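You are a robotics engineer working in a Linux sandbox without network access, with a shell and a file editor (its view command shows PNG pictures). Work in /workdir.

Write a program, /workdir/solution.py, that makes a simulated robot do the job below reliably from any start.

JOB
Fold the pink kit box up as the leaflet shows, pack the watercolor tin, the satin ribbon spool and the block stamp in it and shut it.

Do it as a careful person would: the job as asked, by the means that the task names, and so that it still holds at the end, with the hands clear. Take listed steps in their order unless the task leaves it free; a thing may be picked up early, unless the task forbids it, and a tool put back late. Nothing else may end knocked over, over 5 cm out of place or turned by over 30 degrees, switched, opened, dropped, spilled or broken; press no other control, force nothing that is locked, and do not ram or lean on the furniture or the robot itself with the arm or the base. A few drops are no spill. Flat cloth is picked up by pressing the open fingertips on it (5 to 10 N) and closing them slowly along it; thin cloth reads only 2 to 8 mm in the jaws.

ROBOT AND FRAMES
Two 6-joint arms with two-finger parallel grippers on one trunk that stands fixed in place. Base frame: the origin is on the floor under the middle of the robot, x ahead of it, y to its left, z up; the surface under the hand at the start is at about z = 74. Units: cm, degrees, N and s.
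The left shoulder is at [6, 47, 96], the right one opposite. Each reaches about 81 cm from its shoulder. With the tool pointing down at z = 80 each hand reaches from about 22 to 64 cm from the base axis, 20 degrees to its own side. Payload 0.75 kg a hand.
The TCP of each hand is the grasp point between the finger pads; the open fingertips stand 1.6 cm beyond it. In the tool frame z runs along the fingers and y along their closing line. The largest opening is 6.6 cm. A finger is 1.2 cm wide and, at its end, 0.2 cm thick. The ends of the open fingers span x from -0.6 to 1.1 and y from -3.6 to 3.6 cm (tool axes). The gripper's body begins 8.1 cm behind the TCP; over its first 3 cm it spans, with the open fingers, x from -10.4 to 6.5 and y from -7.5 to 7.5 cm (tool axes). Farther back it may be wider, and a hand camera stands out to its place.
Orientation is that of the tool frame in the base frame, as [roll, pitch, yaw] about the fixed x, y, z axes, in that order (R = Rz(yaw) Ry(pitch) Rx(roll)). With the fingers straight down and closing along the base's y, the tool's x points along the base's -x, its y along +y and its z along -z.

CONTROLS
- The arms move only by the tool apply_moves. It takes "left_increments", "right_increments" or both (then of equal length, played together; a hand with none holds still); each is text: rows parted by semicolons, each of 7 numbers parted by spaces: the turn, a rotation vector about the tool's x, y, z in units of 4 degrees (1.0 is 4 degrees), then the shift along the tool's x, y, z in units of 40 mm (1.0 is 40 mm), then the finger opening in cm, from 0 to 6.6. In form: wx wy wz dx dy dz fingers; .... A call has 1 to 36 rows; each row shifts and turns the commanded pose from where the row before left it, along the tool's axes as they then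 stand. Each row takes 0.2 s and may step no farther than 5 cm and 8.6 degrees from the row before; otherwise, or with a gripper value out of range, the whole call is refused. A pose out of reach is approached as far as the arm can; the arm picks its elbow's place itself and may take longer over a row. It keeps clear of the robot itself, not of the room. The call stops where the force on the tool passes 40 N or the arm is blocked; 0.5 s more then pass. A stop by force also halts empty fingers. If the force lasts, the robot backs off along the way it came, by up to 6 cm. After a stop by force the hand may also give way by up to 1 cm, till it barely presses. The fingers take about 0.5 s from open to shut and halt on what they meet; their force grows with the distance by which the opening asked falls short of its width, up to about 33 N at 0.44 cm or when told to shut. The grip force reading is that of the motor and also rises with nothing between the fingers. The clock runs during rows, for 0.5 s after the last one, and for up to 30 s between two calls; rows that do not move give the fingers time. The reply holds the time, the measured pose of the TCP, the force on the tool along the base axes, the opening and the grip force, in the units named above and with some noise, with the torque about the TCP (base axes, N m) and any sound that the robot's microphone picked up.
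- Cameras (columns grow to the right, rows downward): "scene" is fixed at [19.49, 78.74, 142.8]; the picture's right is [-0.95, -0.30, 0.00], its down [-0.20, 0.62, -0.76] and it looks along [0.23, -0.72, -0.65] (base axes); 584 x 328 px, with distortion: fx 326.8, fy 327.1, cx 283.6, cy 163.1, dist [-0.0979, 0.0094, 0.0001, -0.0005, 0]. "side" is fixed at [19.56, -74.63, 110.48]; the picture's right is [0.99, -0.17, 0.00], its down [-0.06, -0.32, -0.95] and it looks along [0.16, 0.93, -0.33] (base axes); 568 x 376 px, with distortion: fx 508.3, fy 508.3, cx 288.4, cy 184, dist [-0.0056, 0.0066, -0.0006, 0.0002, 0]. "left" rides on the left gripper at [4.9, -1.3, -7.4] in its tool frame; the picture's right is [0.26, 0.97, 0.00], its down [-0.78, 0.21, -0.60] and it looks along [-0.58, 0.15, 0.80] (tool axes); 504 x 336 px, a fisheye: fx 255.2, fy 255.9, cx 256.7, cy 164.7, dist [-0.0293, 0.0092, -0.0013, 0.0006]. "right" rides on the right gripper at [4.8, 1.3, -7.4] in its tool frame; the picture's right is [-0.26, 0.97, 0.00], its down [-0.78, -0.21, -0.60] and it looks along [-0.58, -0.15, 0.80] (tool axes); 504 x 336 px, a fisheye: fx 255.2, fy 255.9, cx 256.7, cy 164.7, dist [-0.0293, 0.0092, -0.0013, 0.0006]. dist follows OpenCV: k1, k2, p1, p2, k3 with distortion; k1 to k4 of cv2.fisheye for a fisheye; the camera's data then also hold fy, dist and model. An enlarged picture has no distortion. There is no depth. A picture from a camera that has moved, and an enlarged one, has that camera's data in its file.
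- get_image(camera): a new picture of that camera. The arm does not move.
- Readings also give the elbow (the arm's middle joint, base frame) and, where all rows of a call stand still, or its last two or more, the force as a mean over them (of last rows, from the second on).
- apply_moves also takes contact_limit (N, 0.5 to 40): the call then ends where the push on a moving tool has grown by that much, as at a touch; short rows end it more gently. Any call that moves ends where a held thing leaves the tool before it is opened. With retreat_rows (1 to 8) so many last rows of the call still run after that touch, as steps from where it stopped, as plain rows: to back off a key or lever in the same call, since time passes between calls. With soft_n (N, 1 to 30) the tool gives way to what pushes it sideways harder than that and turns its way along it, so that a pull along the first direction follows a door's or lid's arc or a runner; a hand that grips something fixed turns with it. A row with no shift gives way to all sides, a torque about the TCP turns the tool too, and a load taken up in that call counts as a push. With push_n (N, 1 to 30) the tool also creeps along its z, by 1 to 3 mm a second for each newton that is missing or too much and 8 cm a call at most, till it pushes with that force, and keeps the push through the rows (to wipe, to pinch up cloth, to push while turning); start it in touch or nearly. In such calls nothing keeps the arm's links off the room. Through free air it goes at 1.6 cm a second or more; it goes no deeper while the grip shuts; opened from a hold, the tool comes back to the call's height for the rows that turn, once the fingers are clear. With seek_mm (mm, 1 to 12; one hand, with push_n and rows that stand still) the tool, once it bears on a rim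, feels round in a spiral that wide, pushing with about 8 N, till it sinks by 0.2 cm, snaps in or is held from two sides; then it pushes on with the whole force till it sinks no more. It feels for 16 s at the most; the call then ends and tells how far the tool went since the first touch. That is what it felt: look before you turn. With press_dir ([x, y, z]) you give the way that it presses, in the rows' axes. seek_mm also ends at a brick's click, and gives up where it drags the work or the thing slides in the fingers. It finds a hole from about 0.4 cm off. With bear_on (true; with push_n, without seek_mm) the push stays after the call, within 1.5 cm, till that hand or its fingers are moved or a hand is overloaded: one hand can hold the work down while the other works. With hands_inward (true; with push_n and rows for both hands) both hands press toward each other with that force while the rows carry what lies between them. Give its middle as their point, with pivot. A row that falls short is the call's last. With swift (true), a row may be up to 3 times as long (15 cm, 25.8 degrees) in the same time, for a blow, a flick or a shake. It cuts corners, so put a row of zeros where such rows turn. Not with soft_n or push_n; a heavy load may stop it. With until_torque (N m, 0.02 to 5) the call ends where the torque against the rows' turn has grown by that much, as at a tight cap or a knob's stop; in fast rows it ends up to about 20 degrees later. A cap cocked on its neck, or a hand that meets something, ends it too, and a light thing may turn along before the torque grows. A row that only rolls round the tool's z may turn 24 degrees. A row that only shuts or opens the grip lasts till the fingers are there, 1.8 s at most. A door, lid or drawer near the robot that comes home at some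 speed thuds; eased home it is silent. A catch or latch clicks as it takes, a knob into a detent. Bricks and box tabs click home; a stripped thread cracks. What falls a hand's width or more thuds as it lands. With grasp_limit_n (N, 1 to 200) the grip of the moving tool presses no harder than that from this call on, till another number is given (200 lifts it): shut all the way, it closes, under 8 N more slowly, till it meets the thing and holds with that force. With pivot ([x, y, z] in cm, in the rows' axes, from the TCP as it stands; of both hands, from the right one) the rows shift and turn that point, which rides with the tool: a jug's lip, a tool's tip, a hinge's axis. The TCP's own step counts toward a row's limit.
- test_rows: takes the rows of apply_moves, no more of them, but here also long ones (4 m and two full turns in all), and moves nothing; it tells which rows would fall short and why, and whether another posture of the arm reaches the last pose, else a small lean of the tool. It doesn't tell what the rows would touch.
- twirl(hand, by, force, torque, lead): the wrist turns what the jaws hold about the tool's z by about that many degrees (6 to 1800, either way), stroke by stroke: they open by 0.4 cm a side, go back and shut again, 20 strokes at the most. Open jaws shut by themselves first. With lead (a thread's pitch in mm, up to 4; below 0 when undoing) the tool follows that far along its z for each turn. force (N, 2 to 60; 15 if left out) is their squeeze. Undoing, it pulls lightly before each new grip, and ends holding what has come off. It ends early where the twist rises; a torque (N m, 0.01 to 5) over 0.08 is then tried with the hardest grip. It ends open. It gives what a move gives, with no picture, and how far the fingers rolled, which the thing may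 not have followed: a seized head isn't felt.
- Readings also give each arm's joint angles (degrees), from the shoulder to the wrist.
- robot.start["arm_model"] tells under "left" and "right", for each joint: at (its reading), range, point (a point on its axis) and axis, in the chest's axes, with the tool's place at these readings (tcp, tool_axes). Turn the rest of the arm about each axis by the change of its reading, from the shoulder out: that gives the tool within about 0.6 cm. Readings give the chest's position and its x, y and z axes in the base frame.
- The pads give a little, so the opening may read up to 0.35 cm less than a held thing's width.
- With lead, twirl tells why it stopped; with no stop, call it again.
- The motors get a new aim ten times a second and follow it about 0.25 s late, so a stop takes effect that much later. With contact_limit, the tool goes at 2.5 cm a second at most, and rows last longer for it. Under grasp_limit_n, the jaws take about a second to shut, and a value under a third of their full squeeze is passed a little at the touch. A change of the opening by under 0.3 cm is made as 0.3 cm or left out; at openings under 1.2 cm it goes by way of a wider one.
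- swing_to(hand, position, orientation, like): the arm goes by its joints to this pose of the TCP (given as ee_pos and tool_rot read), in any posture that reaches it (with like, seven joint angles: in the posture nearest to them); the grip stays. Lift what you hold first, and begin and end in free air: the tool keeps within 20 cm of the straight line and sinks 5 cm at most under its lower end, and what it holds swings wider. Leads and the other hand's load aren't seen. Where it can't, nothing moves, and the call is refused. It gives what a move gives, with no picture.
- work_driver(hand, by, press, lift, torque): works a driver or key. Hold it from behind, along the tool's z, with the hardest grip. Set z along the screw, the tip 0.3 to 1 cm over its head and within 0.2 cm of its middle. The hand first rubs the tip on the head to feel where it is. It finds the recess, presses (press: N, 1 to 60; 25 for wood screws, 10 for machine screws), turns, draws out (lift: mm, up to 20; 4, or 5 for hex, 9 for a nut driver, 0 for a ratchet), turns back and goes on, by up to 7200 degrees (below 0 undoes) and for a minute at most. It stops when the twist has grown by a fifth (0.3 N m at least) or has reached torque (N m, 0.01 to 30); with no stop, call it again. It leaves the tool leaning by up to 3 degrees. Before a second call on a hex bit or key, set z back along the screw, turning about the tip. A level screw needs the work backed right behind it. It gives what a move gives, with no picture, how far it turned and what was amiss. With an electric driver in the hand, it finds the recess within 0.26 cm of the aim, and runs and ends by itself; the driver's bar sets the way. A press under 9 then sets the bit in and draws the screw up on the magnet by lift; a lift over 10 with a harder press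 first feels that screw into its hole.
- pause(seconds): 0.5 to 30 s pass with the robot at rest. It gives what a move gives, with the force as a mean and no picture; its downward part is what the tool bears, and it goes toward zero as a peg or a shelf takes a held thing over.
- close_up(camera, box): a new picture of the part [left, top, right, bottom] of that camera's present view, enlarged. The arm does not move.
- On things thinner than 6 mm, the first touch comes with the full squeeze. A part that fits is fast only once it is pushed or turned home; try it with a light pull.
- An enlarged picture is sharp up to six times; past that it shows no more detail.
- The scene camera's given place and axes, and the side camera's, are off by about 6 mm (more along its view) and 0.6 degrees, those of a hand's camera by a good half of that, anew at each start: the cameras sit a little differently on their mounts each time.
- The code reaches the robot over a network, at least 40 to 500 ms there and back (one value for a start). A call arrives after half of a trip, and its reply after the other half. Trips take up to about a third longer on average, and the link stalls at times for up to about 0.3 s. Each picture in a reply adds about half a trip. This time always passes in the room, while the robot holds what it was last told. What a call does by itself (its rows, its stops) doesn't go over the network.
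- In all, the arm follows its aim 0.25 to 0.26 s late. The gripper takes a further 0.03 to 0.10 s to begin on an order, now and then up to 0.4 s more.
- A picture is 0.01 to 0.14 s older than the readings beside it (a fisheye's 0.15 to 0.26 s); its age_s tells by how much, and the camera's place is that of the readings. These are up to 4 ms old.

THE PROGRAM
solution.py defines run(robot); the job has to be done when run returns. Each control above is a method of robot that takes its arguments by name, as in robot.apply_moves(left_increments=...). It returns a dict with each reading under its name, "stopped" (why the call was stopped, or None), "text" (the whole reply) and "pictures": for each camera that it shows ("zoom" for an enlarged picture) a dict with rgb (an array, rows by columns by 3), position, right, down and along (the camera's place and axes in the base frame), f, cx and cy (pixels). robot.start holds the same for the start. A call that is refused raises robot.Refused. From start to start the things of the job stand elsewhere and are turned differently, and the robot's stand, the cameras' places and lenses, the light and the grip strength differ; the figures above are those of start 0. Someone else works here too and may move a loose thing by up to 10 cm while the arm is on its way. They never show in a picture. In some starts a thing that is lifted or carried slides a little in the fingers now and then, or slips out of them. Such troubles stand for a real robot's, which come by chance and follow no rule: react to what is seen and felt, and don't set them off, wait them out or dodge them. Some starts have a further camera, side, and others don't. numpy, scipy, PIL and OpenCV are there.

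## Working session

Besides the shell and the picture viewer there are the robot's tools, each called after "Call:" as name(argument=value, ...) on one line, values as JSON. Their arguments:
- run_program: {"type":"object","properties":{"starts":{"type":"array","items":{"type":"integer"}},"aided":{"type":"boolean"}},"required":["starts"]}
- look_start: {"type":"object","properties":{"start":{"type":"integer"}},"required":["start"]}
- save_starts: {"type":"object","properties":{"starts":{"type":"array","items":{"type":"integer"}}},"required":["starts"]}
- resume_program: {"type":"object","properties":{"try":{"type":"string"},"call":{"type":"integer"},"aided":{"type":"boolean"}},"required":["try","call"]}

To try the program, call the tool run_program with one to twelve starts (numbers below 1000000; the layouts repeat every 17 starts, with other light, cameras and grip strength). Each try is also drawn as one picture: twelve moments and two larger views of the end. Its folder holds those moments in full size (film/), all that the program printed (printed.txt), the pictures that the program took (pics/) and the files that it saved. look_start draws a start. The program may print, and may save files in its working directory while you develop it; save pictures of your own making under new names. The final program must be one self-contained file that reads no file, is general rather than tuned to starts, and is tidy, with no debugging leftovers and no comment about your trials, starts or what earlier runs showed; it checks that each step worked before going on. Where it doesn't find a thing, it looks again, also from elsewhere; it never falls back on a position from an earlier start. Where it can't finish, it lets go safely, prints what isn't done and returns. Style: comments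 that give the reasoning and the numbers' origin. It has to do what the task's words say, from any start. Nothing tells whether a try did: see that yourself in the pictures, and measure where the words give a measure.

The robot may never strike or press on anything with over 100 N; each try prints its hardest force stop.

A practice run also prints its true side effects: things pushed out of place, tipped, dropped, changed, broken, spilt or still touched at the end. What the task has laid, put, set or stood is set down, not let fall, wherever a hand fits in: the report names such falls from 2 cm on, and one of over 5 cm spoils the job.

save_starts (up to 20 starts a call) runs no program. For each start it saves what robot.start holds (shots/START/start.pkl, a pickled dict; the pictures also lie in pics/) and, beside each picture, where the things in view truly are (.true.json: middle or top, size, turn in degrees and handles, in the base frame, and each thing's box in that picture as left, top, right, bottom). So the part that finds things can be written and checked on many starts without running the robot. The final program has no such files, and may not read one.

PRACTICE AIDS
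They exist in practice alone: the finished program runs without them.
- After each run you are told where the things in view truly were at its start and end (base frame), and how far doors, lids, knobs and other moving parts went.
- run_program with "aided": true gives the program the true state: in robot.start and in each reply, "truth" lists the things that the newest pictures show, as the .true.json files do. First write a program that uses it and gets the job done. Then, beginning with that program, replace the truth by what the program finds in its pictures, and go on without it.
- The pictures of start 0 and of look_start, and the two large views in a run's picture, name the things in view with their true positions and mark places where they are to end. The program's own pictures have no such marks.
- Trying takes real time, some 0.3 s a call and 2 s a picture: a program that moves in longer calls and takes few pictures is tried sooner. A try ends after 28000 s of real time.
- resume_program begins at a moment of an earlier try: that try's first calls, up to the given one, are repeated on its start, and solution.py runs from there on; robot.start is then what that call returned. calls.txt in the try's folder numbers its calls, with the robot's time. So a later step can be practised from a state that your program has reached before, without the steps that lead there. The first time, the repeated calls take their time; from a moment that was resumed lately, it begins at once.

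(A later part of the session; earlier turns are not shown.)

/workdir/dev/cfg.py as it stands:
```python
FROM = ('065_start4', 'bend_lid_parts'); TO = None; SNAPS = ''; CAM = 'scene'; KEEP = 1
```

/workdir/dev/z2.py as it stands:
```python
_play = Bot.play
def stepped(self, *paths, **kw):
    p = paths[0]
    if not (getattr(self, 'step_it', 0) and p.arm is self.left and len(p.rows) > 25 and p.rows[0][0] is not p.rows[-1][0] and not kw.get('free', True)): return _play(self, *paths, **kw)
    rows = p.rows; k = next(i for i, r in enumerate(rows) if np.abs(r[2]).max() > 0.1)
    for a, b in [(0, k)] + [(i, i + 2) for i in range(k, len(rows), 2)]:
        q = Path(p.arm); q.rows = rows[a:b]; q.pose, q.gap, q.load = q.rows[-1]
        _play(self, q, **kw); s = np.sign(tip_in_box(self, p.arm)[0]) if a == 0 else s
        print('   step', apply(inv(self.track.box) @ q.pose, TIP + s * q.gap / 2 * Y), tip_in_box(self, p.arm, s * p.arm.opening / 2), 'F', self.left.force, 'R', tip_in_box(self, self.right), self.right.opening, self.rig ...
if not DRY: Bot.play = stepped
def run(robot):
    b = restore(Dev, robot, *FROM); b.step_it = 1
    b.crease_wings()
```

```bash
cd /workdir && cut -c1-210 runs/067_start4/log.txt | sed 's/tilt 0//; s/  */ /g' | head -70
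```

```text
 step [12.3 23.1 3.84] [12.26 22.65 4.09] F [ 1.9 -0.2 3.7] R [-0.36 -7.45 1.48] 0.9 [ 5. 6.3 13.6] [39.3, 5.3, 74.1] 1.0 sideL=90.9 frontearL=89.6 backearL=89.2? sideR=91.2 frontearR=89.6 back
 step [10.95 23.1 4.12] [10.77 22.79 4.03] F [ 8.7 -4.5 -5.9] R [-0.38 -7.49 1.43] 0.9 [ 4.3 5.4 13.8] [39.3, 5.2, 74.1] 2.0 back=1.7 wingR=64.7
 step [ 9.97 23.1 4.52] [ 9.57 22.85 4.22] F [ 5.5 -0.1 7.2] R [-0.41 -7.54 1.37] 0.9 [ 3.4 5.1 13.4] [39.2, 5.2, 74.1] 2.0 back=-0.0 lid=-0.0 wingR=76.2
 step [ 8.85 23.1 4.58] [ 8.62 22.85 4.41] F [ 8.1 -1.2 -0.5] R [-0.42 -7.55 1.35] 0.9 [ 3.5 5.8 12.2] [39.2, 5.2, 74.1] 2.0 wingR=87.0
 step [ 7.7 23.1 4.31] [ 7.36 22.83 4.03] F [ 6.6 -4.7 -2.6] R [-0.43 -7.55 1.33] 0.9 [ 2.8 3.5 12.7] [39.2, 5.2, 74.1] 2.0 wingR=101.8
 step [ 6.67 23.1 3.74] [ 6.48 22.9 3.6 ] F [ 0.2 -0.4 -3.9] R [-0.42 -7.57 1.33] 0.9 [ 2.6 4.7 13.2] [39.1, 5.2, 74.1] 2.0 wingR=108.4
 step [ 6.15 23.1 3.39] [ 6.05 23.04 3.34] F [ 0.8 -0.7 -4.9] R [-0.49 -7.63 1.25] 0.9 [ 2.1 2.8 13.7] [39.0, 5.1, 74.1] 3.0 wingR=106.9
 step [ 5.81 23.1 3.08] [ 5.66 23.02 3.08] F [-5.5 4.2 4. ] R [-0.52 -7.69 1.16] 0.9 [ 5.7 6.4 12.7] [38.8, 5.0, 74.1] 4.0 wingR=105.9
 step [ 5.51 23.1 2.74] [ 5.16 23.01 2.64] F [-5. 5. 3.1] R [-0.57 -7.78 1.06] 0.93 [ 3.9 2.7 12. ] [38.6, 4.9, 74.1] 6.0 wingR=100.0
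 step [ 5.09 23.1 2.22] [ 4.61 23.02 2.06] F [-6.4 4.9 2.6] R [-0.64 -7.85 0.99] 0.96 [ 1. 2.4 13.1] [38.3, 4.8, 74.1] 8.0 wingR=90.2
 step [ 4.67 23.1 1.44] [ 4.22 23.12 1.21] F [4.1 0. 5. ] R [-0.67 -7.87 0.95] 0.96 [ 2. 0.7 12.6] [38.1, 4.8, 74.1] 9.0 wingR=85.4
 . over wingR box [38.1, 4.8, 74.1] 9.0 
 see[285] 0.74 [38.5, 4.8] 6.0 err [ 0.39 -0.46 -0.8 ] lid=-1.8 wingR=58.6 !! backearL 83 not 89
 step [12.33 23.1 3.82] [12.43 22.67 4.24] F [ 2. -1.8 3.7] R [-0.31 -7.24 0.85] 0.9 [-0.1 1.6 11. ] [38.5, 4.8, 74.1] 6.0 
 step [10.98 23.1 4.1 ] [11.06 22.65 4.36] F [ 8.3 -5.1 -5.7] R [-0.31 -7.24 0.85] 0.9 [ 1. 1.2 11.2] [38.5, 4.8, 74.1] 6.0 back=1.9 wingR=62.6
 step [10. 23.1 4.51] [10.15 22.71 4.59] F [ 5.8 -1.5 7.9] R [-0.31 -7.24 0.85] 0.9 [ 2. 1.2 11.7] [38.5, 4.8, 74.1] 6.0 back=-0.0 lid=-0.0 wingR=72.8
 step [ 8.88 23.1 4.59] [ 8.99 22.72 4.88] F [ 7.2 -3.6 2.6] R [-0.31 -7.24 0.85] 0.9 [ 1.8 1. 11.8] [38.5, 4.8, 74.1] 6.0 wingR=85.4
 step [ 7.72 23.1 4.32] [ 7.93 22.7 4.68] F [ 4.1 -3.4 3. ] R [-0.31 -7.24 0.84] 0.9 [ 1.1 1.1 12. ] [38.5, 4.8, 74.1] 6.0 wingR=99.1
 step [ 6.7 23.1 3.76] [ 6.85 22.97 3.73] F [-0.4 0.6 -3.6] R [-0.32 -7.24 0.84] 0.9 [ 1.2 1.8 12. ] [38.5, 4.8, 74.1] 6.0 wingR=111.7
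 step [ 6.16 23.1 3.4 ] [ 6.39 22.96 3.55] F [ 1.5 0.3 -4.4] R [-0.32 -7.24 0.84] 0.9 [ 0. 0.8 10.9] [38.5, 4.8, 74.1] 6.0 wingR=115.8
 step [ 5.81 23.1 3.09] [ 5.95 22.92 3.28] F [-1.9 3.4 -0.6] R [-0.32 -7.24 0.84] 0.9 [ 0.4 0.4 11.6] [38.5, 4.8, 74.1] 6.0 wingR=122.9
 step [ 5.51 23.1 2.75] [ 5.36 22.85 2.86] F [-5.2 5.2 3.9] R [-0.32 -7.25 0.83] 0.9 [ 1.2 1.1 11.1] [38.4, 4.8, 74.1] 6.0 wingR=132.4
 step [ 5.1 23.1 2.22] [ 4.74 22.83 2.17] F [-5.7 5.9 3.5] R [-0.33 -7.25 0.83] 0.9 [ 1.3 1.4 11.7] [38.4, 4.8, 74.1] 6.0 wingR=145.8
 step [ 4.67 23.1 1.44] [ 4.35 22.77 1.36] F [ 3.6 -0.4 6.9] R [-0.33 -7.25 0.83] 0.9 [ 1.7 1.6 11.4] [38.4, 4.8, 74.1] 6.0 wingR=159.4
 . over wingR box [38.4, 4.8, 74.1] 6.0 wingR=161.0
 see[303] 0.72 [38.4, 4.8] 6.0 err [ 0.45 -0.46 -0.62] lid=-1.2 wingR=95.5 !! backearL 83 not 89
 step [-12.49 23.1 3.72] [-12.6 22.8 4.04] F [ 2.9 -1.8 3.9] R [-0.33 -7.28 0.82] 0.9 [ 0.8 0.8 11.2] [38.4, 4.7, 74.1] 6.0 back=0.9
 step [-11.1 23.1 4.03] [-11.08 22.81 4.33] F [-9.3 5.2 3.7] R [-0.32 -7.28 0.81] 0.9 [ 0.5 0.7 12.1] [38.4, 4.7, 74.1] 6.0 wingL=65.3
 step [-10.12 23.1 4.48] [-9.88 22.85 4.49] F [-10.6 5.4 5.8] R [-0.32 -7.33 0.75] 0.9 [ 1.6 0.3 11.5] [38.6, 4.7, 74.1] 4.0 back=-0.0 lid=-0.0 wingL=70.2
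 step [-9. 23.1 4.6] [-9.15 22.88 4.72] F [-12. 6.2 12.3] R [-0.32 -7.33 0.74] 0.9 [ 1.4 1.1 10.5] [38.6, 4.7, 74.2] 4.0 wingL=78.5
 step [-7.81 23.1 4.35] [-7.85 22.67 4.13] F [-10.2 3.9 6.6] R [-0.32 -7.33 0.74] 0.9 [ 0.6 -0.4 11. ] [38.7, 4.7, 74.1] 4.0 wingL=96.1
 step [-6.78 23.1 3.81] [-6.99 22.7 3.61] F [ 8.5 -5.5 -4.1] R [-0.32 -7.34 0.73] 0.9 [ 1.3 0. 11.2] [38.7, 4.7, 74.1] 4.0 wingL=104.8
 step [-6.22 23.1 3.44] [-6.42 22.68 3.4 ] F [ 7.7 -4.1 -2.5] R [-0.32 -7.34 0.73] 0.9 [ 1.4 0.6 10.1] [38.7, 4.7, 74.1] 4.0 wingL=108.3
 step [-5.84 23.1 3.11] [-5.85 22.73 3.18] F [ 8.1 -6.1 -4.2] R [-0.34 -7.4 0.64] 0.9 [0.5 0.9 9.3] [39.0, 4.6, 74.1] 2.0 wingL=101.3
 step [-5.53 23.1 2.77] [-5.39 22.76 2.98] F [ 7.2 -5. -4. ] R [-0.34 -7.42 0.62] 0.9 [1. 1. 9.9] [39.1, 4.6, 74.1] 1.0 wingL=98.8
 step [-5.11 23.1 2.24] [-4.98 22.76 2.3 ] F [ 5.8 -4.9 -3.7] R [-0.35 -7.45 0.6 ] 0.93 [ 0.8 1. 10.8] [39.3, 4.6, 74.1] -1.0 wingL=90.5
 step [-4.67 23.1 1.44] [-4.8 22.85 1.35] F [-8.1 4.6 4.5] R [-0.34 -7.46 0.59] 0.93 [ 1.4 0.8 10.4] [39.4, 4.6, 74.1] -2.0 wingL=86.0
 . over wingL box [39.5, 4.5, 74.1] -2.0 
 see[321] 0.68 [39.1, 4.5] 1.0 err [ 0.39 -0.48 -0.94] lid=-1.8 wingL=57.9 !! backearL 82 not 89, flap 63 not 56
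 step [-12.35 23.1 3.81] [-12.2 22.98 3.86] F [ 2.1 -0.7 3.4] R [-0.3 -7.17 0.49] 0.9 [0.5 1.3 9.6] [39.1, 4.5, 74.1] 1.0 back=3.8
 step [-11. 23.1 4.1] [-10.65 23.07 4.04] F [-9.7 4.9 2.8] R [-0.3 -7.17 0.49] 0.9 [0.9 0.8 8.9] [39.1, 4.5, 74.1] 1.0 back=2.4 wingL=73.8
 step [-10.02 23.1 4.51] [-9.49 23.03 4.11] F [-9.7 4.1 3.7] R [-0.3 -7.17 0.49] 0.9 [-0.3 1.2 9.5] [39.1, 4.5, 74.1] 1.0 back=0.8 lid=-1.1 wingL=88.1
 step [-8.9 23.1 4.59] [-8.55 22.97 4.02] F [-10.9 3.1 5.1] R [-0.3 -7.17 0.49] 0.9 [1.2 1.2 9.8] [39.1, 4.5, 74.1] 1.0 back=-0.0 lid=-0.0 wingL=99.2
 step [-7.73 23.1 4.32] [-7.64 22.98 3.78] F [-10.9 4.6 4.8] R [-0.3 -7.17 0.49] 0.9 [ 1.3 -0.2 9.1] [39.1, 4.5, 74.1] 1.0 wingL=109.4
 step [-6.71 23.1 3.76] [-6.73 23. 3.26] F [ 9.7 -4.6 -4. ] R [-0.29 -7.18 0.48] 0.9 [-0.9 0.8 9.9] [39.2, 4.5, 74.1] 0.0 wingL=115.3 wingR=93.6
 step [-6.17 23.1 3.4 ] [-6.2 23.05 3.13] F [ 8.4 -4.4 -4. ] R [-0.29 -7.2 0.46] 0.9 [1.1 0.7 9.5] [39.3, 4.5, 74.1] 0.0 wingL=116.8
 step [-5.82 23.1 3.09] [-5.65 23.06 3.01] F [ 7.2 -3.4 -2.8] R [-0.3 -7.24 0.44] 0.93 [ 0.4 -0.4 9.4] [39.4, 4.5, 74.1] -1.0 wingL=119.5
 step [-5.52 23.1 2.75] [-5.15 23.07 2.71] F [ 7. -4.6 -2.7] R [-0.3 -7.25 0.44] 0.93 [0.3 0.2 9.4] [39.4, 4.5, 74.1] -1.0 wingL=128.7
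 step [-5.1 23.1 2.22] [-4.65 23.05 2.28] F [ 6.7 -5.5 -2.5] R [-0.3 -7.25 0.44] 0.93 [1.3 0.6 8.3] [39.4, 4.5, 74.1] -1.0 wingL=139.3
 step [-4.67 23.1 1.44] [-4.04 23.02 1.46] F [-5.8 2.8 6.1] R [-0.3 -7.25 0.44] 0.93 [0.2 0.5 9.9] [39.4, 4.5, 74.1] -1.0 wingL=155.8
 . over wingL box [39.4, 4.5, 74.1] -1.0 wingL=157.4
 see[337] 0.88 [39.4, 4.5] -1.0 err [ 0.37 -0.5 -0.83] wingL=93.3 !! backearL 82 not 89
```

```bash
cd /workdir; ls; wc -l src/*.py dev/z1.py dev/z2.py; cat go.sh build.sh; ls runs | tail -20
```

```text
build.sh
dev
go.sh
keep
m.sh
pics
runs
shots
solution.py
src
start0
   199 src/a_base.py
   103 src/b_model.py
   171 src/c_arm.py
   287 src/d_track.py
    79 src/d_x_things.py
   143 src/e_bot.py
   201 src/e_see.py
   398 src/f_fold.py
   186 src/g_pack.py
   217 src/h_job.py
    54 dev/z1.py
    13 dev/z2.py
  2051 total
#!/bin/bash
# go.sh "devfiles" [run mark|- -] [to]: builds a staged experiment and dry-runs it (NODRY=1 skips that)
cd /workdir
if [ "$2" = "-" ] || [ -z "$2" ]; then F=None; else F="('$2', '$3')"; fi
if [ -z "$4" ]; then T=None; else T="'$4'"; fi
echo "FROM = $F; TO = $T; SNAPS = '$SNAPS'; CAM = '${CAM:-scene}'; KEEP = ${KEEP:-1}" > dev/cfg.py; ./build.sh dev/cfg.py $1 && { [ -n "$NODRY" ] || python3 dev/dry.py ${START:-7}; }
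[ "$F" != None ] && grep "MARK $3 " runs/$2/printed.txt runs/$2/log.txt -hs | cut -c1-40; true
#!/bin/bash
# usage: build.sh [dev files...]   (no arguments: the final program)
cd /workdir; if [ $# -gt 0 ]; then cat src/*.py dev/hook.py "$@" > solution.py; else cat src/*.py > solution.py; fi
python3 -m py_compile solution.py && rm -rf __pycache__
053_start29
054_start29
055_start29
056_start26
056_start29
057_start26
058_start26
059_start26
060_start26
061_start17
061_start18
062_start17
063_start17
064_start17
065_start13
065_start16
065_start2
065_start4
066_start4
067_start4
```

```bash
cd /workdir; cat src/f_fold.py
```

```text
# ---------------------------------------------------------------- folding

REACH = {"side": 6.23, "wing": 5.43, "inner": 5.98}       # from hinge to free edge
FORK = 6.0
SHOULDER_WAY = {"left": Y, "right": -Y}


def kind(name):
    return name.rstrip("LR")


def set_after(fold):
    """The angle that a crease keeps after it has been held at this one for some seconds."""
    return 0.585 * fold


class Folder(Watcher):
    def __init__(self, robot):
        super().__init__(robot)
        self.tries = Counter()      # how often each fold has been tried

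    def at(self, point, z, y, finger=0.0):
        """hand(), with the point and the directions in the box frame."""
        return self.track.box @ hand(vec(*point), z, y, finger)

    def along(self, direction):
        return self.track.box[:3, :3] @ direction

    def hinge_of(self, name, shift):
        """A point on a hinge whose parent lies flat, and the way out from it (box frame)."""
        p = PANELS[name]
        return p.hinge + shift * np.abs(p.axis), np.cross(Z, p.axis)

    def come_to(self, *aims):
        """Hands come to their poses, (arm, pose, opening) each, and see that the box is still there."""
        before = self.track.box
        self.play(*[Path(arm).over(pose, 10, gap=gap).wait(1) for arm, pose, gap in aims])
        self.see(*[aim[0] for aim in aims])
        if gap_between(before, self.track.box)[0] > 1.5:
            raise Trouble("the box has been moved")

    def hold(self, arm, spot, lean, force=15.0):
        """Shut fingertips press the board on the table."""
        def pose(up=0.0):
            return self.at((*spot, HALF + up), leaning(lean, SHOULDER_WAY[arm.side]), -self.closing(arm))
        self.come_to((arm, pose(3), 0))
        self.play(Path(arm).to(pose(0.3), 4).wait(1))
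        self.play(Path(arm).to(pose(), 1.5).to(pose(), push=-force * Z, rows=3).wait(1), free=False)

    def closing(self, arm):
        """The closing line across the box that has the hand's camera look toward its middle."""
        return X if arm.side == "left" else -X

    def insist(self, arm, pose, way, tries=5):
        """The soft arm falls short against a load: aim on by as much as is missing along way."""
        for _ in range(tries):
            missing = np.dot(apply(pose, TIP) - apply(arm.true(), TIP), way)
            self.note("insist", None, missing)
            if missing < 0.1:
                break
            p = Path(arm)
            p.pose = shifted(p.pose, min(missing, 0.6) * way)
            self.play(p.wait(2), free=False)

    def let_go(self, arm, height=10.0):
        p = Path(arm).to(arm.wish, rows=2)
        self.play(p.by(max(TABLE_Z + height - apply(p.pose, TIP)[2], 0) * Z))

    def pressing(self, arm, start, end):
        """The easiest pose in which shut fingertips press at start and can go on to end; or None."""
        way, _ = arm.way_to(start)
        poses = [hand(start, leaning(lean, -way), np.cross(Z, way)) for lean in (10, 20, 30, 40)]
        costs = [arm.strain(T) + arm.strain(shifted(T, end - start)) for T in poses]
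        return poses[np.argmin(costs)] if min(costs) < np.inf else None

    def slide(self, goal, spots):
        """Fingertips press on the blank, each hand's at its spot, and draw it over the table to goal."""
        start = self.track.box
        poses = {arm: self.pressing(arm, apply(start, spot), apply(goal, spot)) for arm, spot in spots.items()}

        def pose(arm, s, up=0.0):
            return shifted(poses[arm], apply(blend(start, goal, s), spots[arm]) - apply(start, spots[arm]) + up * Z)
        self.come_to(*[(arm, pose(arm, 0, 3), 0) for arm in spots])
        self.play(*[Path(arm).to(pose(arm, 0, 0.3), 4).wait(1) for arm in spots])
        paths = [Path(arm).to(pose(arm, 0), 1.5).to(pose(arm, 0), push=-7 * Z, rows=3) for arm in spots]
        cm, deg = gap_between(start, goal)
        for s in np.linspace(0, 1, int(cm + 0.4 * deg) + 3):
            for p in paths:
                way = unit(pose(p.arm, s + 0.01)[:3, 3] - pose(p.arm, s)[:3, 3])
                p.to(pose(p.arm, s), 100, push=3 * way - 7 * Z)
        self.play(*[p.wait(2).to(p.pose, rows=2).by(10 * Z).grip(OPEN, 3) for p in paths])
        self.track.place_box(goal, 1, 3)

    def pinch_up(self, arm, name, shift, lean, y, roll):
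        """Lifts a flat panel. The outer fingertip slides over the table till it pushes the free edge,
        which leaves the inner one just behind the crease. That presses down, the fingers take the
        panel by its width, and the hand rolls about the crease. The grip is light: a pad that is
        squeezed in by as much as the board is thick jumps over the edge."""
        hinge, out = self.hinge_of(name, shift)
        s, length, axis = np.sign(np.dot(y, out)), REACH[kind(name)], PANELS[name].axis
        span = min(length + 0.37, OPEN)
        outer, inner = TIP + s * span / 2 * Y, TIP - s * span / 2 * Y

        def at_edge(tilt, clear):
            edge = hinge + (length + clear) * out - HALF * Z
            return self.track.box @ turn_about(edge, axis, -tilt) @ hand(edge, lean, y, s * span / 2)

        def rolled(angle, gap=span - 0.1):
            return turn_about(apply(flat, inner), self.along(axis), angle) @ flat @ frame(p=-s * (span - gap) / 2 * Y)
        self.come_to((arm, shifted(at_edge(6, 0.8), 2.5 * Z), span))
        self.settle(arm, shifted(at_edge(6, 0.8), 0.7 * Z), within=0.15, tries=3)
        self.play(Path(arm).to(at_edge(6, 0.8), 2).to(at_edge(6, -0.35), 2).wait(2), free=False)
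        aim = np.zeros(3)
        for _ in range(6):      # a tip that is held well short rubs on the table, and pushing would dig it in
            short = np.dot(apply(arm.true(), outer) - apply(at_edge(6, -0.35), outer), self.along(out))
            if short < 0.12:
                break
            aim += 0.1 * Z if short > 0.4 else -short * self.along(out)
            self.play(Path(arm).to(shifted(at_edge(6, -0.35), aim)).wait(1), free=False)
        # Both tips bear at 2.3 degrees: the board's thickness over the span. Near the shoulder the
        # joints' friction adds so much to the force that is read, that a harder press would be stopped.
        flat = shifted(at_edge(2.3, -0.55), aim)
        press = -np.interp(arm.way_to(flat[:3, 3])[1], (45, 58), (12, 16)) * Z
        self.play(Path(arm).to(flat, at=outer, rows=3).to(flat, push=press, at=inner, rows=4).wait(1), free=False)
        p = Path(arm).grip(length - 0.8).to(rolled(0), push=press, at=inner, rows=3).wait(3)
        for angle in np.linspace(0, roll, int(roll / 5) + 1)[1:]:
            p.to(rolled(angle), push=press, at=inner)
        self.play(p.wait(12), free=False, grasp_limit_n=(9, 7, 5)[self.tries[name] % 3])
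        self.note("pinch", name, arm.opening)
        p = Path(arm).grip(OPEN).to(rolled(roll, OPEN), rows=3).wait(1)
        self.play(p.by(3 * Z).to(shifted(rolled(0, OPEN), 7 * Z)), grasp_limit_n=200)
        self.track.expect_fold(name, 18, 3)

    def fold_over(self, arm, name, shift, lean, y, fold, hold=35):
        """The outer finger takes a raised panel by its edge and carries it round to the angle fold.

        A wing is so far from the holding hand that a level push would turn the box. There the pad
        is tilted over the edge and bears down on it, so that the lid's friction on the table holds.
        """
        hinge, out = self.hinge_of(name, shift)
        s, length, wing = np.sign(np.dot(y, out)), REACH[kind(name)], kind(name) == "wing"
        start, gap = self.track.angles[name], 5 if wing else OPEN

        def along_panel(angle):
            return rot(PANELS[name].axis, angle) @ out

        def pose(angle, clear=0.0):
            tilt = np.interp(angle, (60, 85, 108, 145), (25, 45, 45, 0)) * wing
            bite = np.interp(angle, (60, 140), (0.9, 1.6)) if wing else 1.4
            tip = length * along_panel(angle) + HALF * along_panel(angle - 90) - bite * along_panel(max(angle, 90 + tilt))
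            tip[2] = max(tip[2], -0.05)
            return self.at(hinge + tip + clear * out, rot(PANELS[name].axis, tilt) @ lean, y, s * gap / 2)
        p = Path(arm).over(pose(start, 0.9), 9, gap=gap)
        for angle in np.linspace(start, fold, int((fold - start) / 7) + 2):
            push = -4 * out if angle < 55 and not wing else np.interp(angle, (120, 155), (1.5, 5)) * along_panel(angle + 90)
            push -= np.interp(angle, (65, 85, 115, 135), (0, 6, 6, 0)) * wing * along_panel(angle)
            p.to(pose(angle), 5, push=self.along(push), at=TIP + s * gap / 2 * Y)
        self.play(p, free=False)
        self.insist(arm, p.pose, self.along(along_panel(fold + 90)))
        self.play(Path(arm).wait(hold), free=False)
        self.note("over", name)
        rest = set_after(fold)
        self.play(Path(arm).through([pose(a) for a in np.linspace(fold, rest - 14, 8)], 8).by(4 * Z))
        self.track.expect_fold(name, rest, 4)
        if not wing:        # its ears have met the flat walls on the way, which bent them back
            for end in ("front", "back"):
                self.track.expect_fold(end + "ear" + name[-1], -42, 5)

    def fold_ear(self, arm, name, fold=153.0):
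        """The outer finger sweeps the ear round, low and with its upright pad, so that the side wall
        does not tip in. Then it goes outside that wall and backs it while the inner one creases the ear."""
        s, e = (1 if name.endswith("R") else -1), (1 if name.startswith("back") else -1)
        y, lean, height, radius = self.closing(arm), leaning(42 if e > 0 else 33, e * Y), 1.6, 4.3
        tilt = np.tan(np.radians(90 - self.track.angles["side" + name[-1]]))

        def pose(angle, gap, finger, out=0.0):
            c, n = cis(angle)
            out += SIDE_U - radius * n + HALF * c - 0.2 * (finger * c < 0) * finger
            return self.at((s * out, e * (EAR_V + radius * c + HALF * n + 0.42), height), lean, y, finger * s * y[0] * gap / 2)

        def backed(angle, slack=0.0):
            gap = 2 * HALF + radius * cis(angle)[1] + slack
            return dict(pose=pose(angle, gap, -1), gap=gap)
        start = min(self.track.angles[name], 0) - 12
        wide = 6 * max(tilt, 0) - 2.2 * cis(start)[1]       # the leaning finger must pass the ear's end too
        p = Path(arm).over(pose(start, 3 + wide, 1, wide), 9, gap=3 + wide)
        for angle in np.linspace(start, 98, 14):
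            p.to(pose(angle, 3, 1), 5, push=self.along(vec(-s * cis(angle)[0], -e * cis(angle)[1], 0)), gap=3)
        p.to(pose(98, 0.6, 1), gap=0.6, rows=3).wait(2).to(pose(84, 0.6, -1), 3).to(**backed(84, 1.0), rows=6).wait(1)
        arc = [(95, 0.4), (105, 0.1), (115, 0), (125, 0), (135, 0), (145, 0), (fold, 0)]
        for angle, slack in arc:
            p.to(**backed(angle, slack), speed=4, rows=2)
        self.play(p.wait(20), free=False)
        self.note("ear", name, arm.opening)
        p = Path(arm)       # a side wall that is pushed out stays out, so the hand keeps leaning on it
        for angle, slack in [(a, 0) for a, _ in arc[-2::-1]] + [(85, 0), (72, 1.2)]:
            p.to(**backed(angle, slack), speed=8, push=self.along(-0.7 * s * X * (angle > 90)))
        self.play(p.by(6.5 * Z))
        self.track.expect_fold(name, set_after(fold), 4)

    def raise_front(self, arm, top=72.0):
        """The lower finger hooks under the inner wall's edge and stands the whole front up."""
        lean, bent = leaning(35, -Y), self.track.angles["inner"]

        def pose(front):
            frames = panel_frames(dict(self.track.angles, front=front, rim=0.3 * front, inner=bent + 0.3 * front))
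            tip = apply(frames["inner"], (0, -19.0, -HALF))
            edge = apply(frames["inner"], (0, -20.6, -HALF))
            tip[2] = max(min(tip[2], edge[2] - 2.2), -0.05) if front < 35 else tip[2]
            tip[1] = min(tip[1], edge[1] + 0.7 * (edge[2] - tip[2])) if front < 35 else tip[1]
            return self.at(tip, lean, Y, -OPEN / 2)
        p = Path(arm).over(shifted(pose(0), self.along(-2.5 * Y)), 9, gap=OPEN)
        self.play(p.through([pose(f) for f in np.linspace(0, top, 15)], 7).wait(20), free=False)
        self.note("raised", "front")
        self.play(Path(arm).through([pose(f) for f in np.linspace(top, 36, 6)], 8).by(self.along(-5.5 * lean)))
        for name, angle, sd in (("front", 42, 4), ("rim", 2, 1), ("inner", bent + 2, 2)):
            self.track.expect_fold(name, angle, sd)

    def on(self, name, point, z, x, finger=0.0, **angles):
        """tool() in the frame of a panel, at these fold angles."""
        return self.track.box @ panel_frames(dict(self.track.angles, **angles))[name] @ tool(vec(*point), z, np.cross(z, x), finger)

    def roll_in(self, arm):
        """The far fingertip stands the front up and rolls the inner wall down over the ears.

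        Of two creases in a row, the one that bears more moment takes the whole fold. So the finger
        first pushes just past the rim, which folds that, and only then farther out on the inner wall.
        """
        def touch(front, rim, inner, r, lean, gap, clear=0.05):
            T = panel_frames(dict(a, front=front, rim=max(rim, a["rim"]), inner=max(inner, a["inner"])))["inner"]
            tip = apply(T, (0, -WALL_V - HEIGHT - ROLL - r, -HALF - clear))
            return self.at(tip, leaning(lean, -Y), Y, gap / 2), self.along(T[:3, 2])
        a = self.track.angles
        pose, _ = touch(a["front"], a["rim"], a["inner"], 1.3, 62, 3, 1.2)
        p = Path(arm).by(self.along(-2 * Y)).grip(3).to(shifted(pose, self.along(-3 * Y))).to(pose, 4)
        for front in np.linspace(a["front"], 90, 6):
            pose, way = touch(front, 5, a["inner"] + 6, 1.3, 62, 3)
            p.to(pose, 4, push=1.5 * way)
        # The push is level at first: one that bears down on the steep board would slide to the crease.
        # Lean and opening keep the near fingertip 2 to 4 mm off the front wall, where it would stick.
        for rim, inner, r, lean, gap, forward, down in (
                (12, 24, 1.3, 62, 3, 4, 0), (25, 28, 1.2, 55, 3, 5, 1), (40, 31, 1.1, 50, 3, 4, 4), (55, 32, 1.0, 47, 3, 2, 7),
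                (70, 32, 0.9, 42, 2.6, 0, 8), (85, 33, 0.9, 41, 2.6, -1, 7), (92, 35, 1.2, 35, 2.6, -2, 6.5),
                (92, 40, 2.2, 18, 3.1, -2, 4.5), (90, 50, 3.2, 8, 3.3, -1, 2), (90, 58, 4.5, 0, 3.5, -1, 1)):
            p.to(touch(90, rim, inner, r, lean, gap)[0], 2, push=self.along(vec(0, forward, -down)), gap=gap, rows=3).wait(1)
        self.play(p.to(self.astride(2.9, 1.2), 2, gap=2.9, rows=3), free=False)

    def astride(self, gap, height):
        """The upright hand over the front wall, with the near fingertip on its outer face."""
        return self.at((0, -WALL_V - HALF - 0.05, height), -Z, Y, -gap / 2)

    def seat_tabs(self, arm):
        """The tabs meet the floor 2 cm short of their slots and must ride up to get on: the fingers
        rise as they shut. Then they draw the wall down, and a press on the rim sends it home."""
        self.heard = ""
        for _ in range(4):
            self.play(Path(arm).to(self.astride(1.0, 1.9), 2, gap=0.8, rows=8).wait(2), free=False)
            upright = arm.opening < 0.95
            self.play(Path(arm).grip(2.0, 2).to(self.astride(1.6, 0.8), 3, rows=2), free=False)
            if upright:
                break
        p = Path(arm).to(self.astride(1.0, 1.2), 2, gap=0.8, rows=4).wait(2)
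        p.to(self.astride(1.0, 0.9), 2, push=-12 * Z, rows=4).wait(2).to(self.astride(1.0, 1.2), 2).grip(2.2, 2)
        pose = self.at((0, -7.1, HEIGHT + 0.25), leaning(15, -Y), Y)
        self.play(p.by(7 * Z).to(shifted(pose, 1.5 * Z), gap=0, rows=4).to(shifted(pose, 0.4 * Z), 3).wait(2))
        self.settle(arm)
        self.play(Path(arm).to(shifted(pose, -0.2 * Z), 2, push=-14 * Z, rows=6).wait(3).to(pose, rows=2).by(2 * Z))
        return "click" in self.heard

    def hold_front(self, arm):
        """The hand takes the double wall and bears down on it."""
        self.come_to((arm, self.at((0, -7.3, 8.5), -Z, Y), 3))
        pose = self.at((0, -7.3, 3.0), -Z, Y)
        self.play(Path(arm).to(shifted(pose, 4.5 * Z), 5).to(pose, 5).wait(1))
        self.settle(arm)
        self.play(Path(arm).grip(0.5, 4).to(pose, push=-8 * Z, rows=3).wait(1), free=False)

    def carry(self, holder, goal):
        """The holding hand slides the box over the table."""
        move = goal @ inv(self.track.box)
        p = Path(holder).to(holder.wish, rows=2).to(move @ holder.wish, 6, 15).wait(2)
        self.play(p.to(p.pose, push=-8 * Z, rows=3).wait(1), free=False)
        self.track.place_box(goal, 1, 3)

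    def on_lid(self, back, lid, r, lean, clear=0.0):
        """The shut fingertips on the lid's outer face, r from its hinge."""
        F = panel_frames(dict(self.track.angles, back=back, lid=lid))["lid"]
        T = tool(apply(F, (0, WALL_V + HEIGHT + r, -HALF - clear)), leaning(lean, Y), X)
        return self.track.box @ shifted(T, -0.48 * abs(T[:3, 0] @ F[:3, 2]) * F[:3, 2])

    def raise_back(self, arm, holder, r, top=86.0):
        """The holding hand tips the box onto its front edge, which lifts the lid off the table;
        the other one goes under its far end, r from the hinge, and stands back wall and lid up."""
        def pose(back, out=0.0):
            return self.on_lid(back, 0.1 * back, r + out, np.interp(back, (10, 50), (50, 62)))
        level = holder.wish
        edge = apply(self.track.box, (0, -WALL_V - HALF, -HALF))
        self.play(Path(arm).over(pose(7, 8), 12, gap=0))
        self.play(Path(holder).to(turn_about(edge, self.along(X), 12) @ level, rows=6), free=False)
        self.play(Path(arm).to(pose(7), 8).to(pose(14), 8), free=False)
        self.note("hooked", "back")
        self.play(Path(holder).to(level, rows=6).to(level, push=-8 * Z, rows=2), free=False)
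        self.play(Path(arm).through([pose(f) for f in np.linspace(14, top, 16)], 10).wait(35), free=False)
        self.note("raised", "back")
        self.play(Path(arm).through([pose(f) for f in np.linspace(top, 25, 10)], 10).to(pose(25, 6)))
        self.track.expect_fold("back", 36, 5)

    def fork(self, back, lid, r, clear=0.0, behind=0.0):
        """The upper fingertip on the lid, r from its hinge, and the lower one behind the back wall."""
        F = panel_frames(dict(self.track.angles, back=back, lid=lid))["lid"]
        tip = apply(F, (0, WALL_V + HEIGHT + r, -HALF - clear))
        lean = min(np.degrees(np.arccos(np.clip((WALL_V + HALF + behind - tip[1]) / FORK, 0, 1))), 62)
        return self.at(tip, leaning(lean, Y), Y, -FORK / 2)

    def shut_lid(self, arm, helper):
        """One hand brings the lid over and backs the box; the other steadies it by the rim and then
        tucks the flap in, whose edge swings 1 cm wide of the front wall unless bent past 101 degrees."""
        def front(v, height):
            return self.at((0, v, height), leaning(57, -Y), Y)

        def on_flap(lid, flap, r, clear=0.0):
            F = panel_frames(dict(self.track.angles, back=90, lid=lid, flap=flap))["flap"]
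            return front(*apply(F, (0, WALL_V + HEIGHT + LID_LEN + r, -HALF - clear))[1:])

        def closing(lid, behind=0.0):
            return self.fork(90, lid, np.interp(lid, (58, 90), (5.3, 5.7)), -0.15, behind)
        back, bent = self.track.angles["back"], self.track.angles["flap"]
        rim = front(-7.1, HEIGHT + 0.3)
        self.play(Path(arm).over(self.fork(back - 8, 0, 21), 21, gap=FORK).to(self.fork(back - 8, 0, 12.8), 8),
                  Path(helper).over(shifted(rim, Z), 10, gap=0).wait(1))
        self.play(Path(helper).to(rim, 2).to(rim, push=-7 * Z, rows=3), free=False)
        p = Path(arm).through([self.fork(a, 0, np.interp(a, (62, 90), (12.8, 5.3))) for a in np.linspace(back, 90, 14)], 8)
        self.play(p.through([closing(a, 0.3) for a in np.linspace(0, 60, 13)], 4).wait(15), free=False)
        self.note("lid", "lid")
        p = Path(helper).to(rim, rows=2).to(front(-12.5, 8)).to(front(-12.5, 16)).to(on_flap(56, bent, 3.6, 1.5))
        self.play(p, Path(arm).wait(6).to(closing(60), rows=3), free=False)
        self.note("ready", "lid")
        self.play(Path(helper).through([on_flap(59, a, 3.6) for a in np.linspace(bent, 112, 9)], 4), free=False)
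        self.note("tuck", "lid")
        p, q = Path(arm), Path(helper)
        for a in np.linspace(60, 78, 10):
            p.to(closing(a), 100, 100, rows=2)
            q.to(on_flap(a - 1, 112, np.interp(a, (71, 78), (3.6, 2.1))), 100, 100, rows=2)
        self.play(p, q, free=False)
        self.note("tuck", "lid")
        self.play(Path(helper).to(front(-11, 10), 6).to(front(-18, 16)))
        self.note("tuck", "lid")
        self.play(Path(arm).through([closing(a) for a in np.linspace(78, 90, 6)], 3).wait(5), free=False)
        self.note("home", "lid")
        self.press_lid(helper)
        self.play(Path(arm).by(self.along(vec(0, 0.5, 1)), 1).by(8 * Z))

    def press_lid(self, arm):
        """Shut fingertips push the lid down just behind its flap till it is flush; friction holds it."""
        pose = self.at((0, -5.3, HEIGHT + HALF - 0.1), leaning(30, -Y), Y)
        self.play(Path(arm).over(shifted(pose, 3.5 * Z), 13, gap=0).wait(1))
        self.settle(arm)
        self.play(Path(arm).to(shifted(pose, Z), 2).to(pose, 1, push=-1.5 * Z).wait(2), free=False)
        self.insist(arm, pose, -Z)
        self.play(Path(arm).wait(35), free=False)
        self.note("pressed", "lid", apply(arm.true(), TIP) - apply(pose, TIP))
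        self.play(Path(arm).by(2 * Z, 2).by(6 * Z))

    def bend_wing(self, arm, name, fold=112.0):
        """The fingers take a wing by its faces from the lid's far end and turn it about its crease."""
        s, (c, n) = (1 if name.endswith("R") else -1), cis(15)
        z = -vec(s * n, c, 0)

        def pose(angle, out=0.0):
            return self.on(name, vec(s * 11.8, 24.0, 0) - out * z, z, vec(s * c, -n, 0), **{name: angle})
        start, rest = self.track.angles[name] + 14, 0.53 * fold      # a flat grip is at the wrist's end
        up = 9 * self.on("lid", (0, 0, 0), Z, X)[:3, 2]
        p = Path(arm).by(up).to(shifted(pose(start, 5), up), gap=5).to(pose(start, 5)).to(pose(start), 6).wait(1)
        self.play(p.grip(0, 5).through([pose(a) for a in np.linspace(start, fold, 12)], 8).wait(10), free=False)
        self.note("bent", name, arm.opening)
        self.play(Path(arm).through([pose(a) for a in np.linspace(fold, rest, 6)], 8).grip(3, 3).to(pose(rest, 5), 8))
        self.track.expect_fold(name, rest, 5)

    def bend_flap(self, arm, fold=100.0):
        """The fingers shut on the flap and turn it about its crease while the lid goes down onto
        the table, which is to back it for the wings' hard creasing."""
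        def pose(back, angle, out=0.0):
            return self.on("flap", (0, 31.6 + out, 0), -Y, -X, back=back, lid=0, flap=angle)
        back = self.track.angles["back"]
        p = Path(arm)
        p.to(p.pose @ frame(p=-5 * Z)).to(pose(back, 0, 5), gap=OPEN).to(pose(back, 0), 6).wait(1).grip(0, 6)
        self.play(p.through([pose(max(back * (1 - a / 78), 0.3), a) for a in np.linspace(0, fold, 16)], 8).wait(30), free=False)
        self.note("bent", "flap", arm.opening)
        rest = set_after(fold)
        p = Path(arm).through([pose(0.3, a) for a in np.linspace(fold, rest, 6)], 8)
        self.play(p.grip(3, 3).to(pose(0.3, rest, out=7), 8))
        for name, angle in (("back", 2), ("lid", 0), ("flap", rest)):
            self.track.expect_fold(name, angle, 5)

    def note(self, *words):
        pass
```

```bash
cd /workdir; cat src/h_job.py
```

```text
# ---------------------------------------------------------------- the job

# Where the box lies for each part of the work: the narrow strip that both hands reach.
FOR_FOLDING = flat_pose(40, 5, TABLE_Z + HALF, 0)
FOR_PACKING = flat_pose(39.5, -3.5, TABLE_Z + HALF, 0)


class Job(Packer):
    def angle(self, name):
        return self.track.angles[name]

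    def look_round(self):
        """Finds the blank, learns from it how the hands and cameras truly sit, and finds the things."""
        for side, arm in self.arms.items():
            mount = seat_camera(arm, self.first[side])
            if mount is not None:
                arm.mount = mount
        found = self.find_box(list(self.first.values()))
        if found.share() < 0.5:
            self.rest(self.left, self.right)
            found = self.find_box([self.picture(name) for name in self.first])
        if found.share() < 0.5:
            raise Trouble("the box is not to be found")
        self.adopt(found)
        self.rest(self.left, self.right)
        self.see(self.left, self.right)
        for arm, v in ((self.left, 4), (self.right, -10)):
            for height, swing in ((16, -50), (9, 0), (12, 50)):
                if self.look_at(arm, apply(self.track.box, (0, v, 0)), height, swing):
                    self.see(arm)
            self.rest(arm)
        self.survey(list(SIZE))

    def calibrate(self):
        """Looks at the blank from postures like those of the work: position, fingers, closing line."""
        left = (((-4, 16, 16), (0, 0, -1), (0, 1, 0)), ((2, 14, 10), (0.3, -0.3, -1), (-1, 0.5, 0)),
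                ((-6, 22, 12), (-0.3, 0.1, -1), (0, 1, 0)), ((-2, 14, 10), (0.1, -0.4, -1), (1, 0.1, 0)))
        right = (((-6, -14, 16), (0, 0.2, -1), (0, 1, 0)), ((-4, -14, 10), (0, 0.3, -1), (1, 0.5, 0)),
                 ((0, -12, 12), (0.3, 0.5, -1), (0, 1, 0)), ((-2, -12, 10), (0.1, 0.4, -1), (-1, 0.1, 0)))
        for pair in zip(left, right):
            self.play(*[Path(arm).to(self.at(p, vec(*z), vec(*y))).wait(1)
                        for arm, (p, z, y) in zip((self.left, self.right), pair)])
            self.see(self.left, self.right)

    def lay_out(self):
        """Draws the blank to its place. It takes two fingertips far apart to turn it."""
        for _ in range(6):
            start = self.track.box
            cm, deg = gap_between(start, FOR_FOLDING)
            there = cm < 1.0 and deg < 3.5
            v = -3 if self.angle("front") > 5 else -12 if self.angle("inner") > 5 else -17.5     # on what is still flat
            spots = {self.left: vec(0, 21, HALF), self.right: vec(0, v, HALF)}
            goal = FOR_FOLDING
            if any(self.pressing(arm, apply(start, spot), apply(goal, spot)) is None for arm, spot in spots.items()):
                spots, goal = {self.left: vec(0, 5, HALF)}, shifted(start, 0.6 * (goal - start)[:3, 3])
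            self.clear_way([blend(start, goal, s) for s in np.linspace(0, 1, 7)] + [FOR_FOLDING])
            if there:
                return
            self.rest(*[arm for arm in self.arms.values() if arm not in spots or abs(arm.wish[1, 3]) < 15])
            self.slide(goal, spots)
            self.see(*spots)
        raise Trouble("the blank does not slide to its place")

    def bend(self, arm, name, least, move, *arguments):
        """Makes a move, and once more if need be, till its fold is seen to stay at the least angle."""
        for _ in range(2):
            before = self.angle(name)
            if before < least:
                self.tries[name] += 1
                move(arm, name, *arguments)
                self.see(arm, **{name: (min(before, 0) - 7, least + 15)})
        if self.angle(name) < least:
            raise Trouble("the fold %s does not stay" % name)

    def make_ready(self):
        self.lay_out()
        self.rest(self.left, self.right)
        self.calibrate()

    def break_creases(self):
        self.lay_out()
        self.make_room(self.left)
        self.bend(self.right, "inner", 12, self.pinch_up, -1.8, leaning(18, -X), Y, 46)     # the rim takes 10 degrees
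        self.make_room(self.right)
        self.bend(self.left, "sideR", 12, self.pinch_up, 5.5, leaning(12, Y), X, 40)
        self.bend(self.left, "sideL", 12, self.pinch_up, 4, leaning(8, Y), X, 40)

    def sides(self):
        self.lay_out()
        self.make_room(self.left)
        self.hold(self.right, (0, -5.5), 27)
        for name in ("sideR", "sideL"):
            self.bend(self.left, name, 84, self.fold_over, 4, leaning(22, Y), X, 157)
        self.make_room(self.left)
        self.let_go(self.right)

    def make_room(self, arm):
        s = 1 if arm is self.left else -1
        self.play(Path(arm).over(self.at((-2, s * 18, 14), leaning(20, s * Y), self.closing(arm)), 14))

    def front_ears(self):
        self.lay_out()
        self.make_room(self.right)
        self.hold(self.left, (0, 5), 33)
        for name in ("frontearR", "frontearL"):
            self.bend(self.right, name, 80, self.fold_ear)

    def front_wall(self):
        if not self.left.touching:
            self.front_ears()
        self.bend(self.right, "front", 33, lambda arm, _: self.raise_front(arm))
        self.tries.update(("rim", "inner"))
        self.roll_in(self.right)
        if not self.seat_tabs(self.right):
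            raise Trouble("the tabs do not click home")
        for name in HINGES:
            if name.startswith(("side", "front", "rim", "inner")):
                self.track.expect_fold(name, {"rim": 84, "inner": 95.5}.get(name, 90), LOCKED)
                del self.tries[name]
        self.let_go(self.left)

    def take_box(self, goal):
        if not self.right.touching:
            self.rest(self.left)
            self.hold_front(self.right)
        for _ in range(3):
            cm, deg = gap_between(self.track.box, goal)
            if cm < 0.8 and deg < 3:
                break
            self.carry(self.right, goal)
            self.see(self.left)

    def back_ears(self):
        self.take_box(FOR_FOLDING)
        for name in ("backearR", "backearL"):
            self.bend(self.left, name, 78, self.fold_ear)

    def lift_lid(self):
        self.bend(self.left, "back", 24, lambda arm, _: self.raise_back(arm, self.right, 17.8 if self.angle("flap") < 15 else 11.5))

    def bend_lid_parts(self):
        self.take_box(FOR_FOLDING)
        self.lift_lid()
        for name in ("wingL", "wingR"):
            self.bend(self.left, name, 30, self.bend_wing)
        self.bend(self.left, "flap", 40, lambda arm, _: self.bend_flap(arm))

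    def crease_wings(self):
        self.take_box(FOR_FOLDING)
        self.play(Path(self.right).to(self.right.wish, push=-20 * Z, rows=3), free=False)
        for name in ("wingR", "wingL"):
            self.bend(self.left, name, 88, self.fold_over, 2.1, leaning(0, Y), X, 160)

    def open_for_packing(self):
        if self.angle("back") < 24:
            self.take_box(FOR_FOLDING)
            self.lift_lid()
            self.play(Path(self.left).by(10 * Z))
        self.take_box(FOR_PACKING)
        self.play(Path(self.right).to(self.right.wish, rows=2).grip(3, 3).by(7 * Z))
        self.see(self.left, self.right)

    def fill(self):
        for name in PACKED:
            if name not in self.packed:
                self.pack(name)

    def shut(self):
        self.see(self.left, self.right)
        cm, deg = gap_between(self.track.box, FOR_PACKING)
        if cm > 2.5 or deg > 8:
            self.open_for_packing()
        self.shut_lid(self.left, self.right)
        self.rest(self.left, self.right)
        for name, angle in (("back", 90), ("lid", 90), ("flap", 90), ("wingL", 90), ("wingR", 90)):
            self.track.expect_fold(name, angle, 2)
        self.see(self.left, self.right, lid=(30, 90))
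        if self.angle("back") + self.angle("lid") < 175:
            raise Trouble("the lid does not stay shut")

    def steps(self):
        return [("find the box and the things", self.look_round), ("lay the blank out", self.make_ready),
                ("break the creases", self.break_creases),
                ("fold the sides up", self.sides), ("fold the front ears in", self.front_ears),
                ("roll the front wall in", self.front_wall), ("fold the back ears in", self.back_ears),
                ("bend the wings and the flap", self.bend_lid_parts), ("crease the wings", self.crease_wings),
                ("raise the back wall", self.open_for_packing), ("pack the things", self.fill),
                ("shut the lid", self.shut)]

    def attempt(self, step):
        """After a mishap the hands clear away, the box is measured anew, and the step goes on
        from what is seen to be done."""
        for tries in range(4):
            try:
                if tries:
                    self.take_stock()
                step()
                return True
            except (Trouble, self.robot.Refused) as why:
                print("Trouble:", why)
            self.withdraw()
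        return False

    def take_stock(self):
        """Any fold that has been begun, or that of a move cut short, may be other than expected."""
        if self.things:
            self.see(self.left, self.right, **{name: (-49, 105) for name in HINGES if name in self.tries})


def run(robot):
    job = Job(robot)
    steps = job.steps()
    while steps and job.attempt(steps[0][1]):
        steps.pop(0)
    print("Not done: " + "; ".join(what for what, _ in steps) if steps else "The box is packed and shut.")
```

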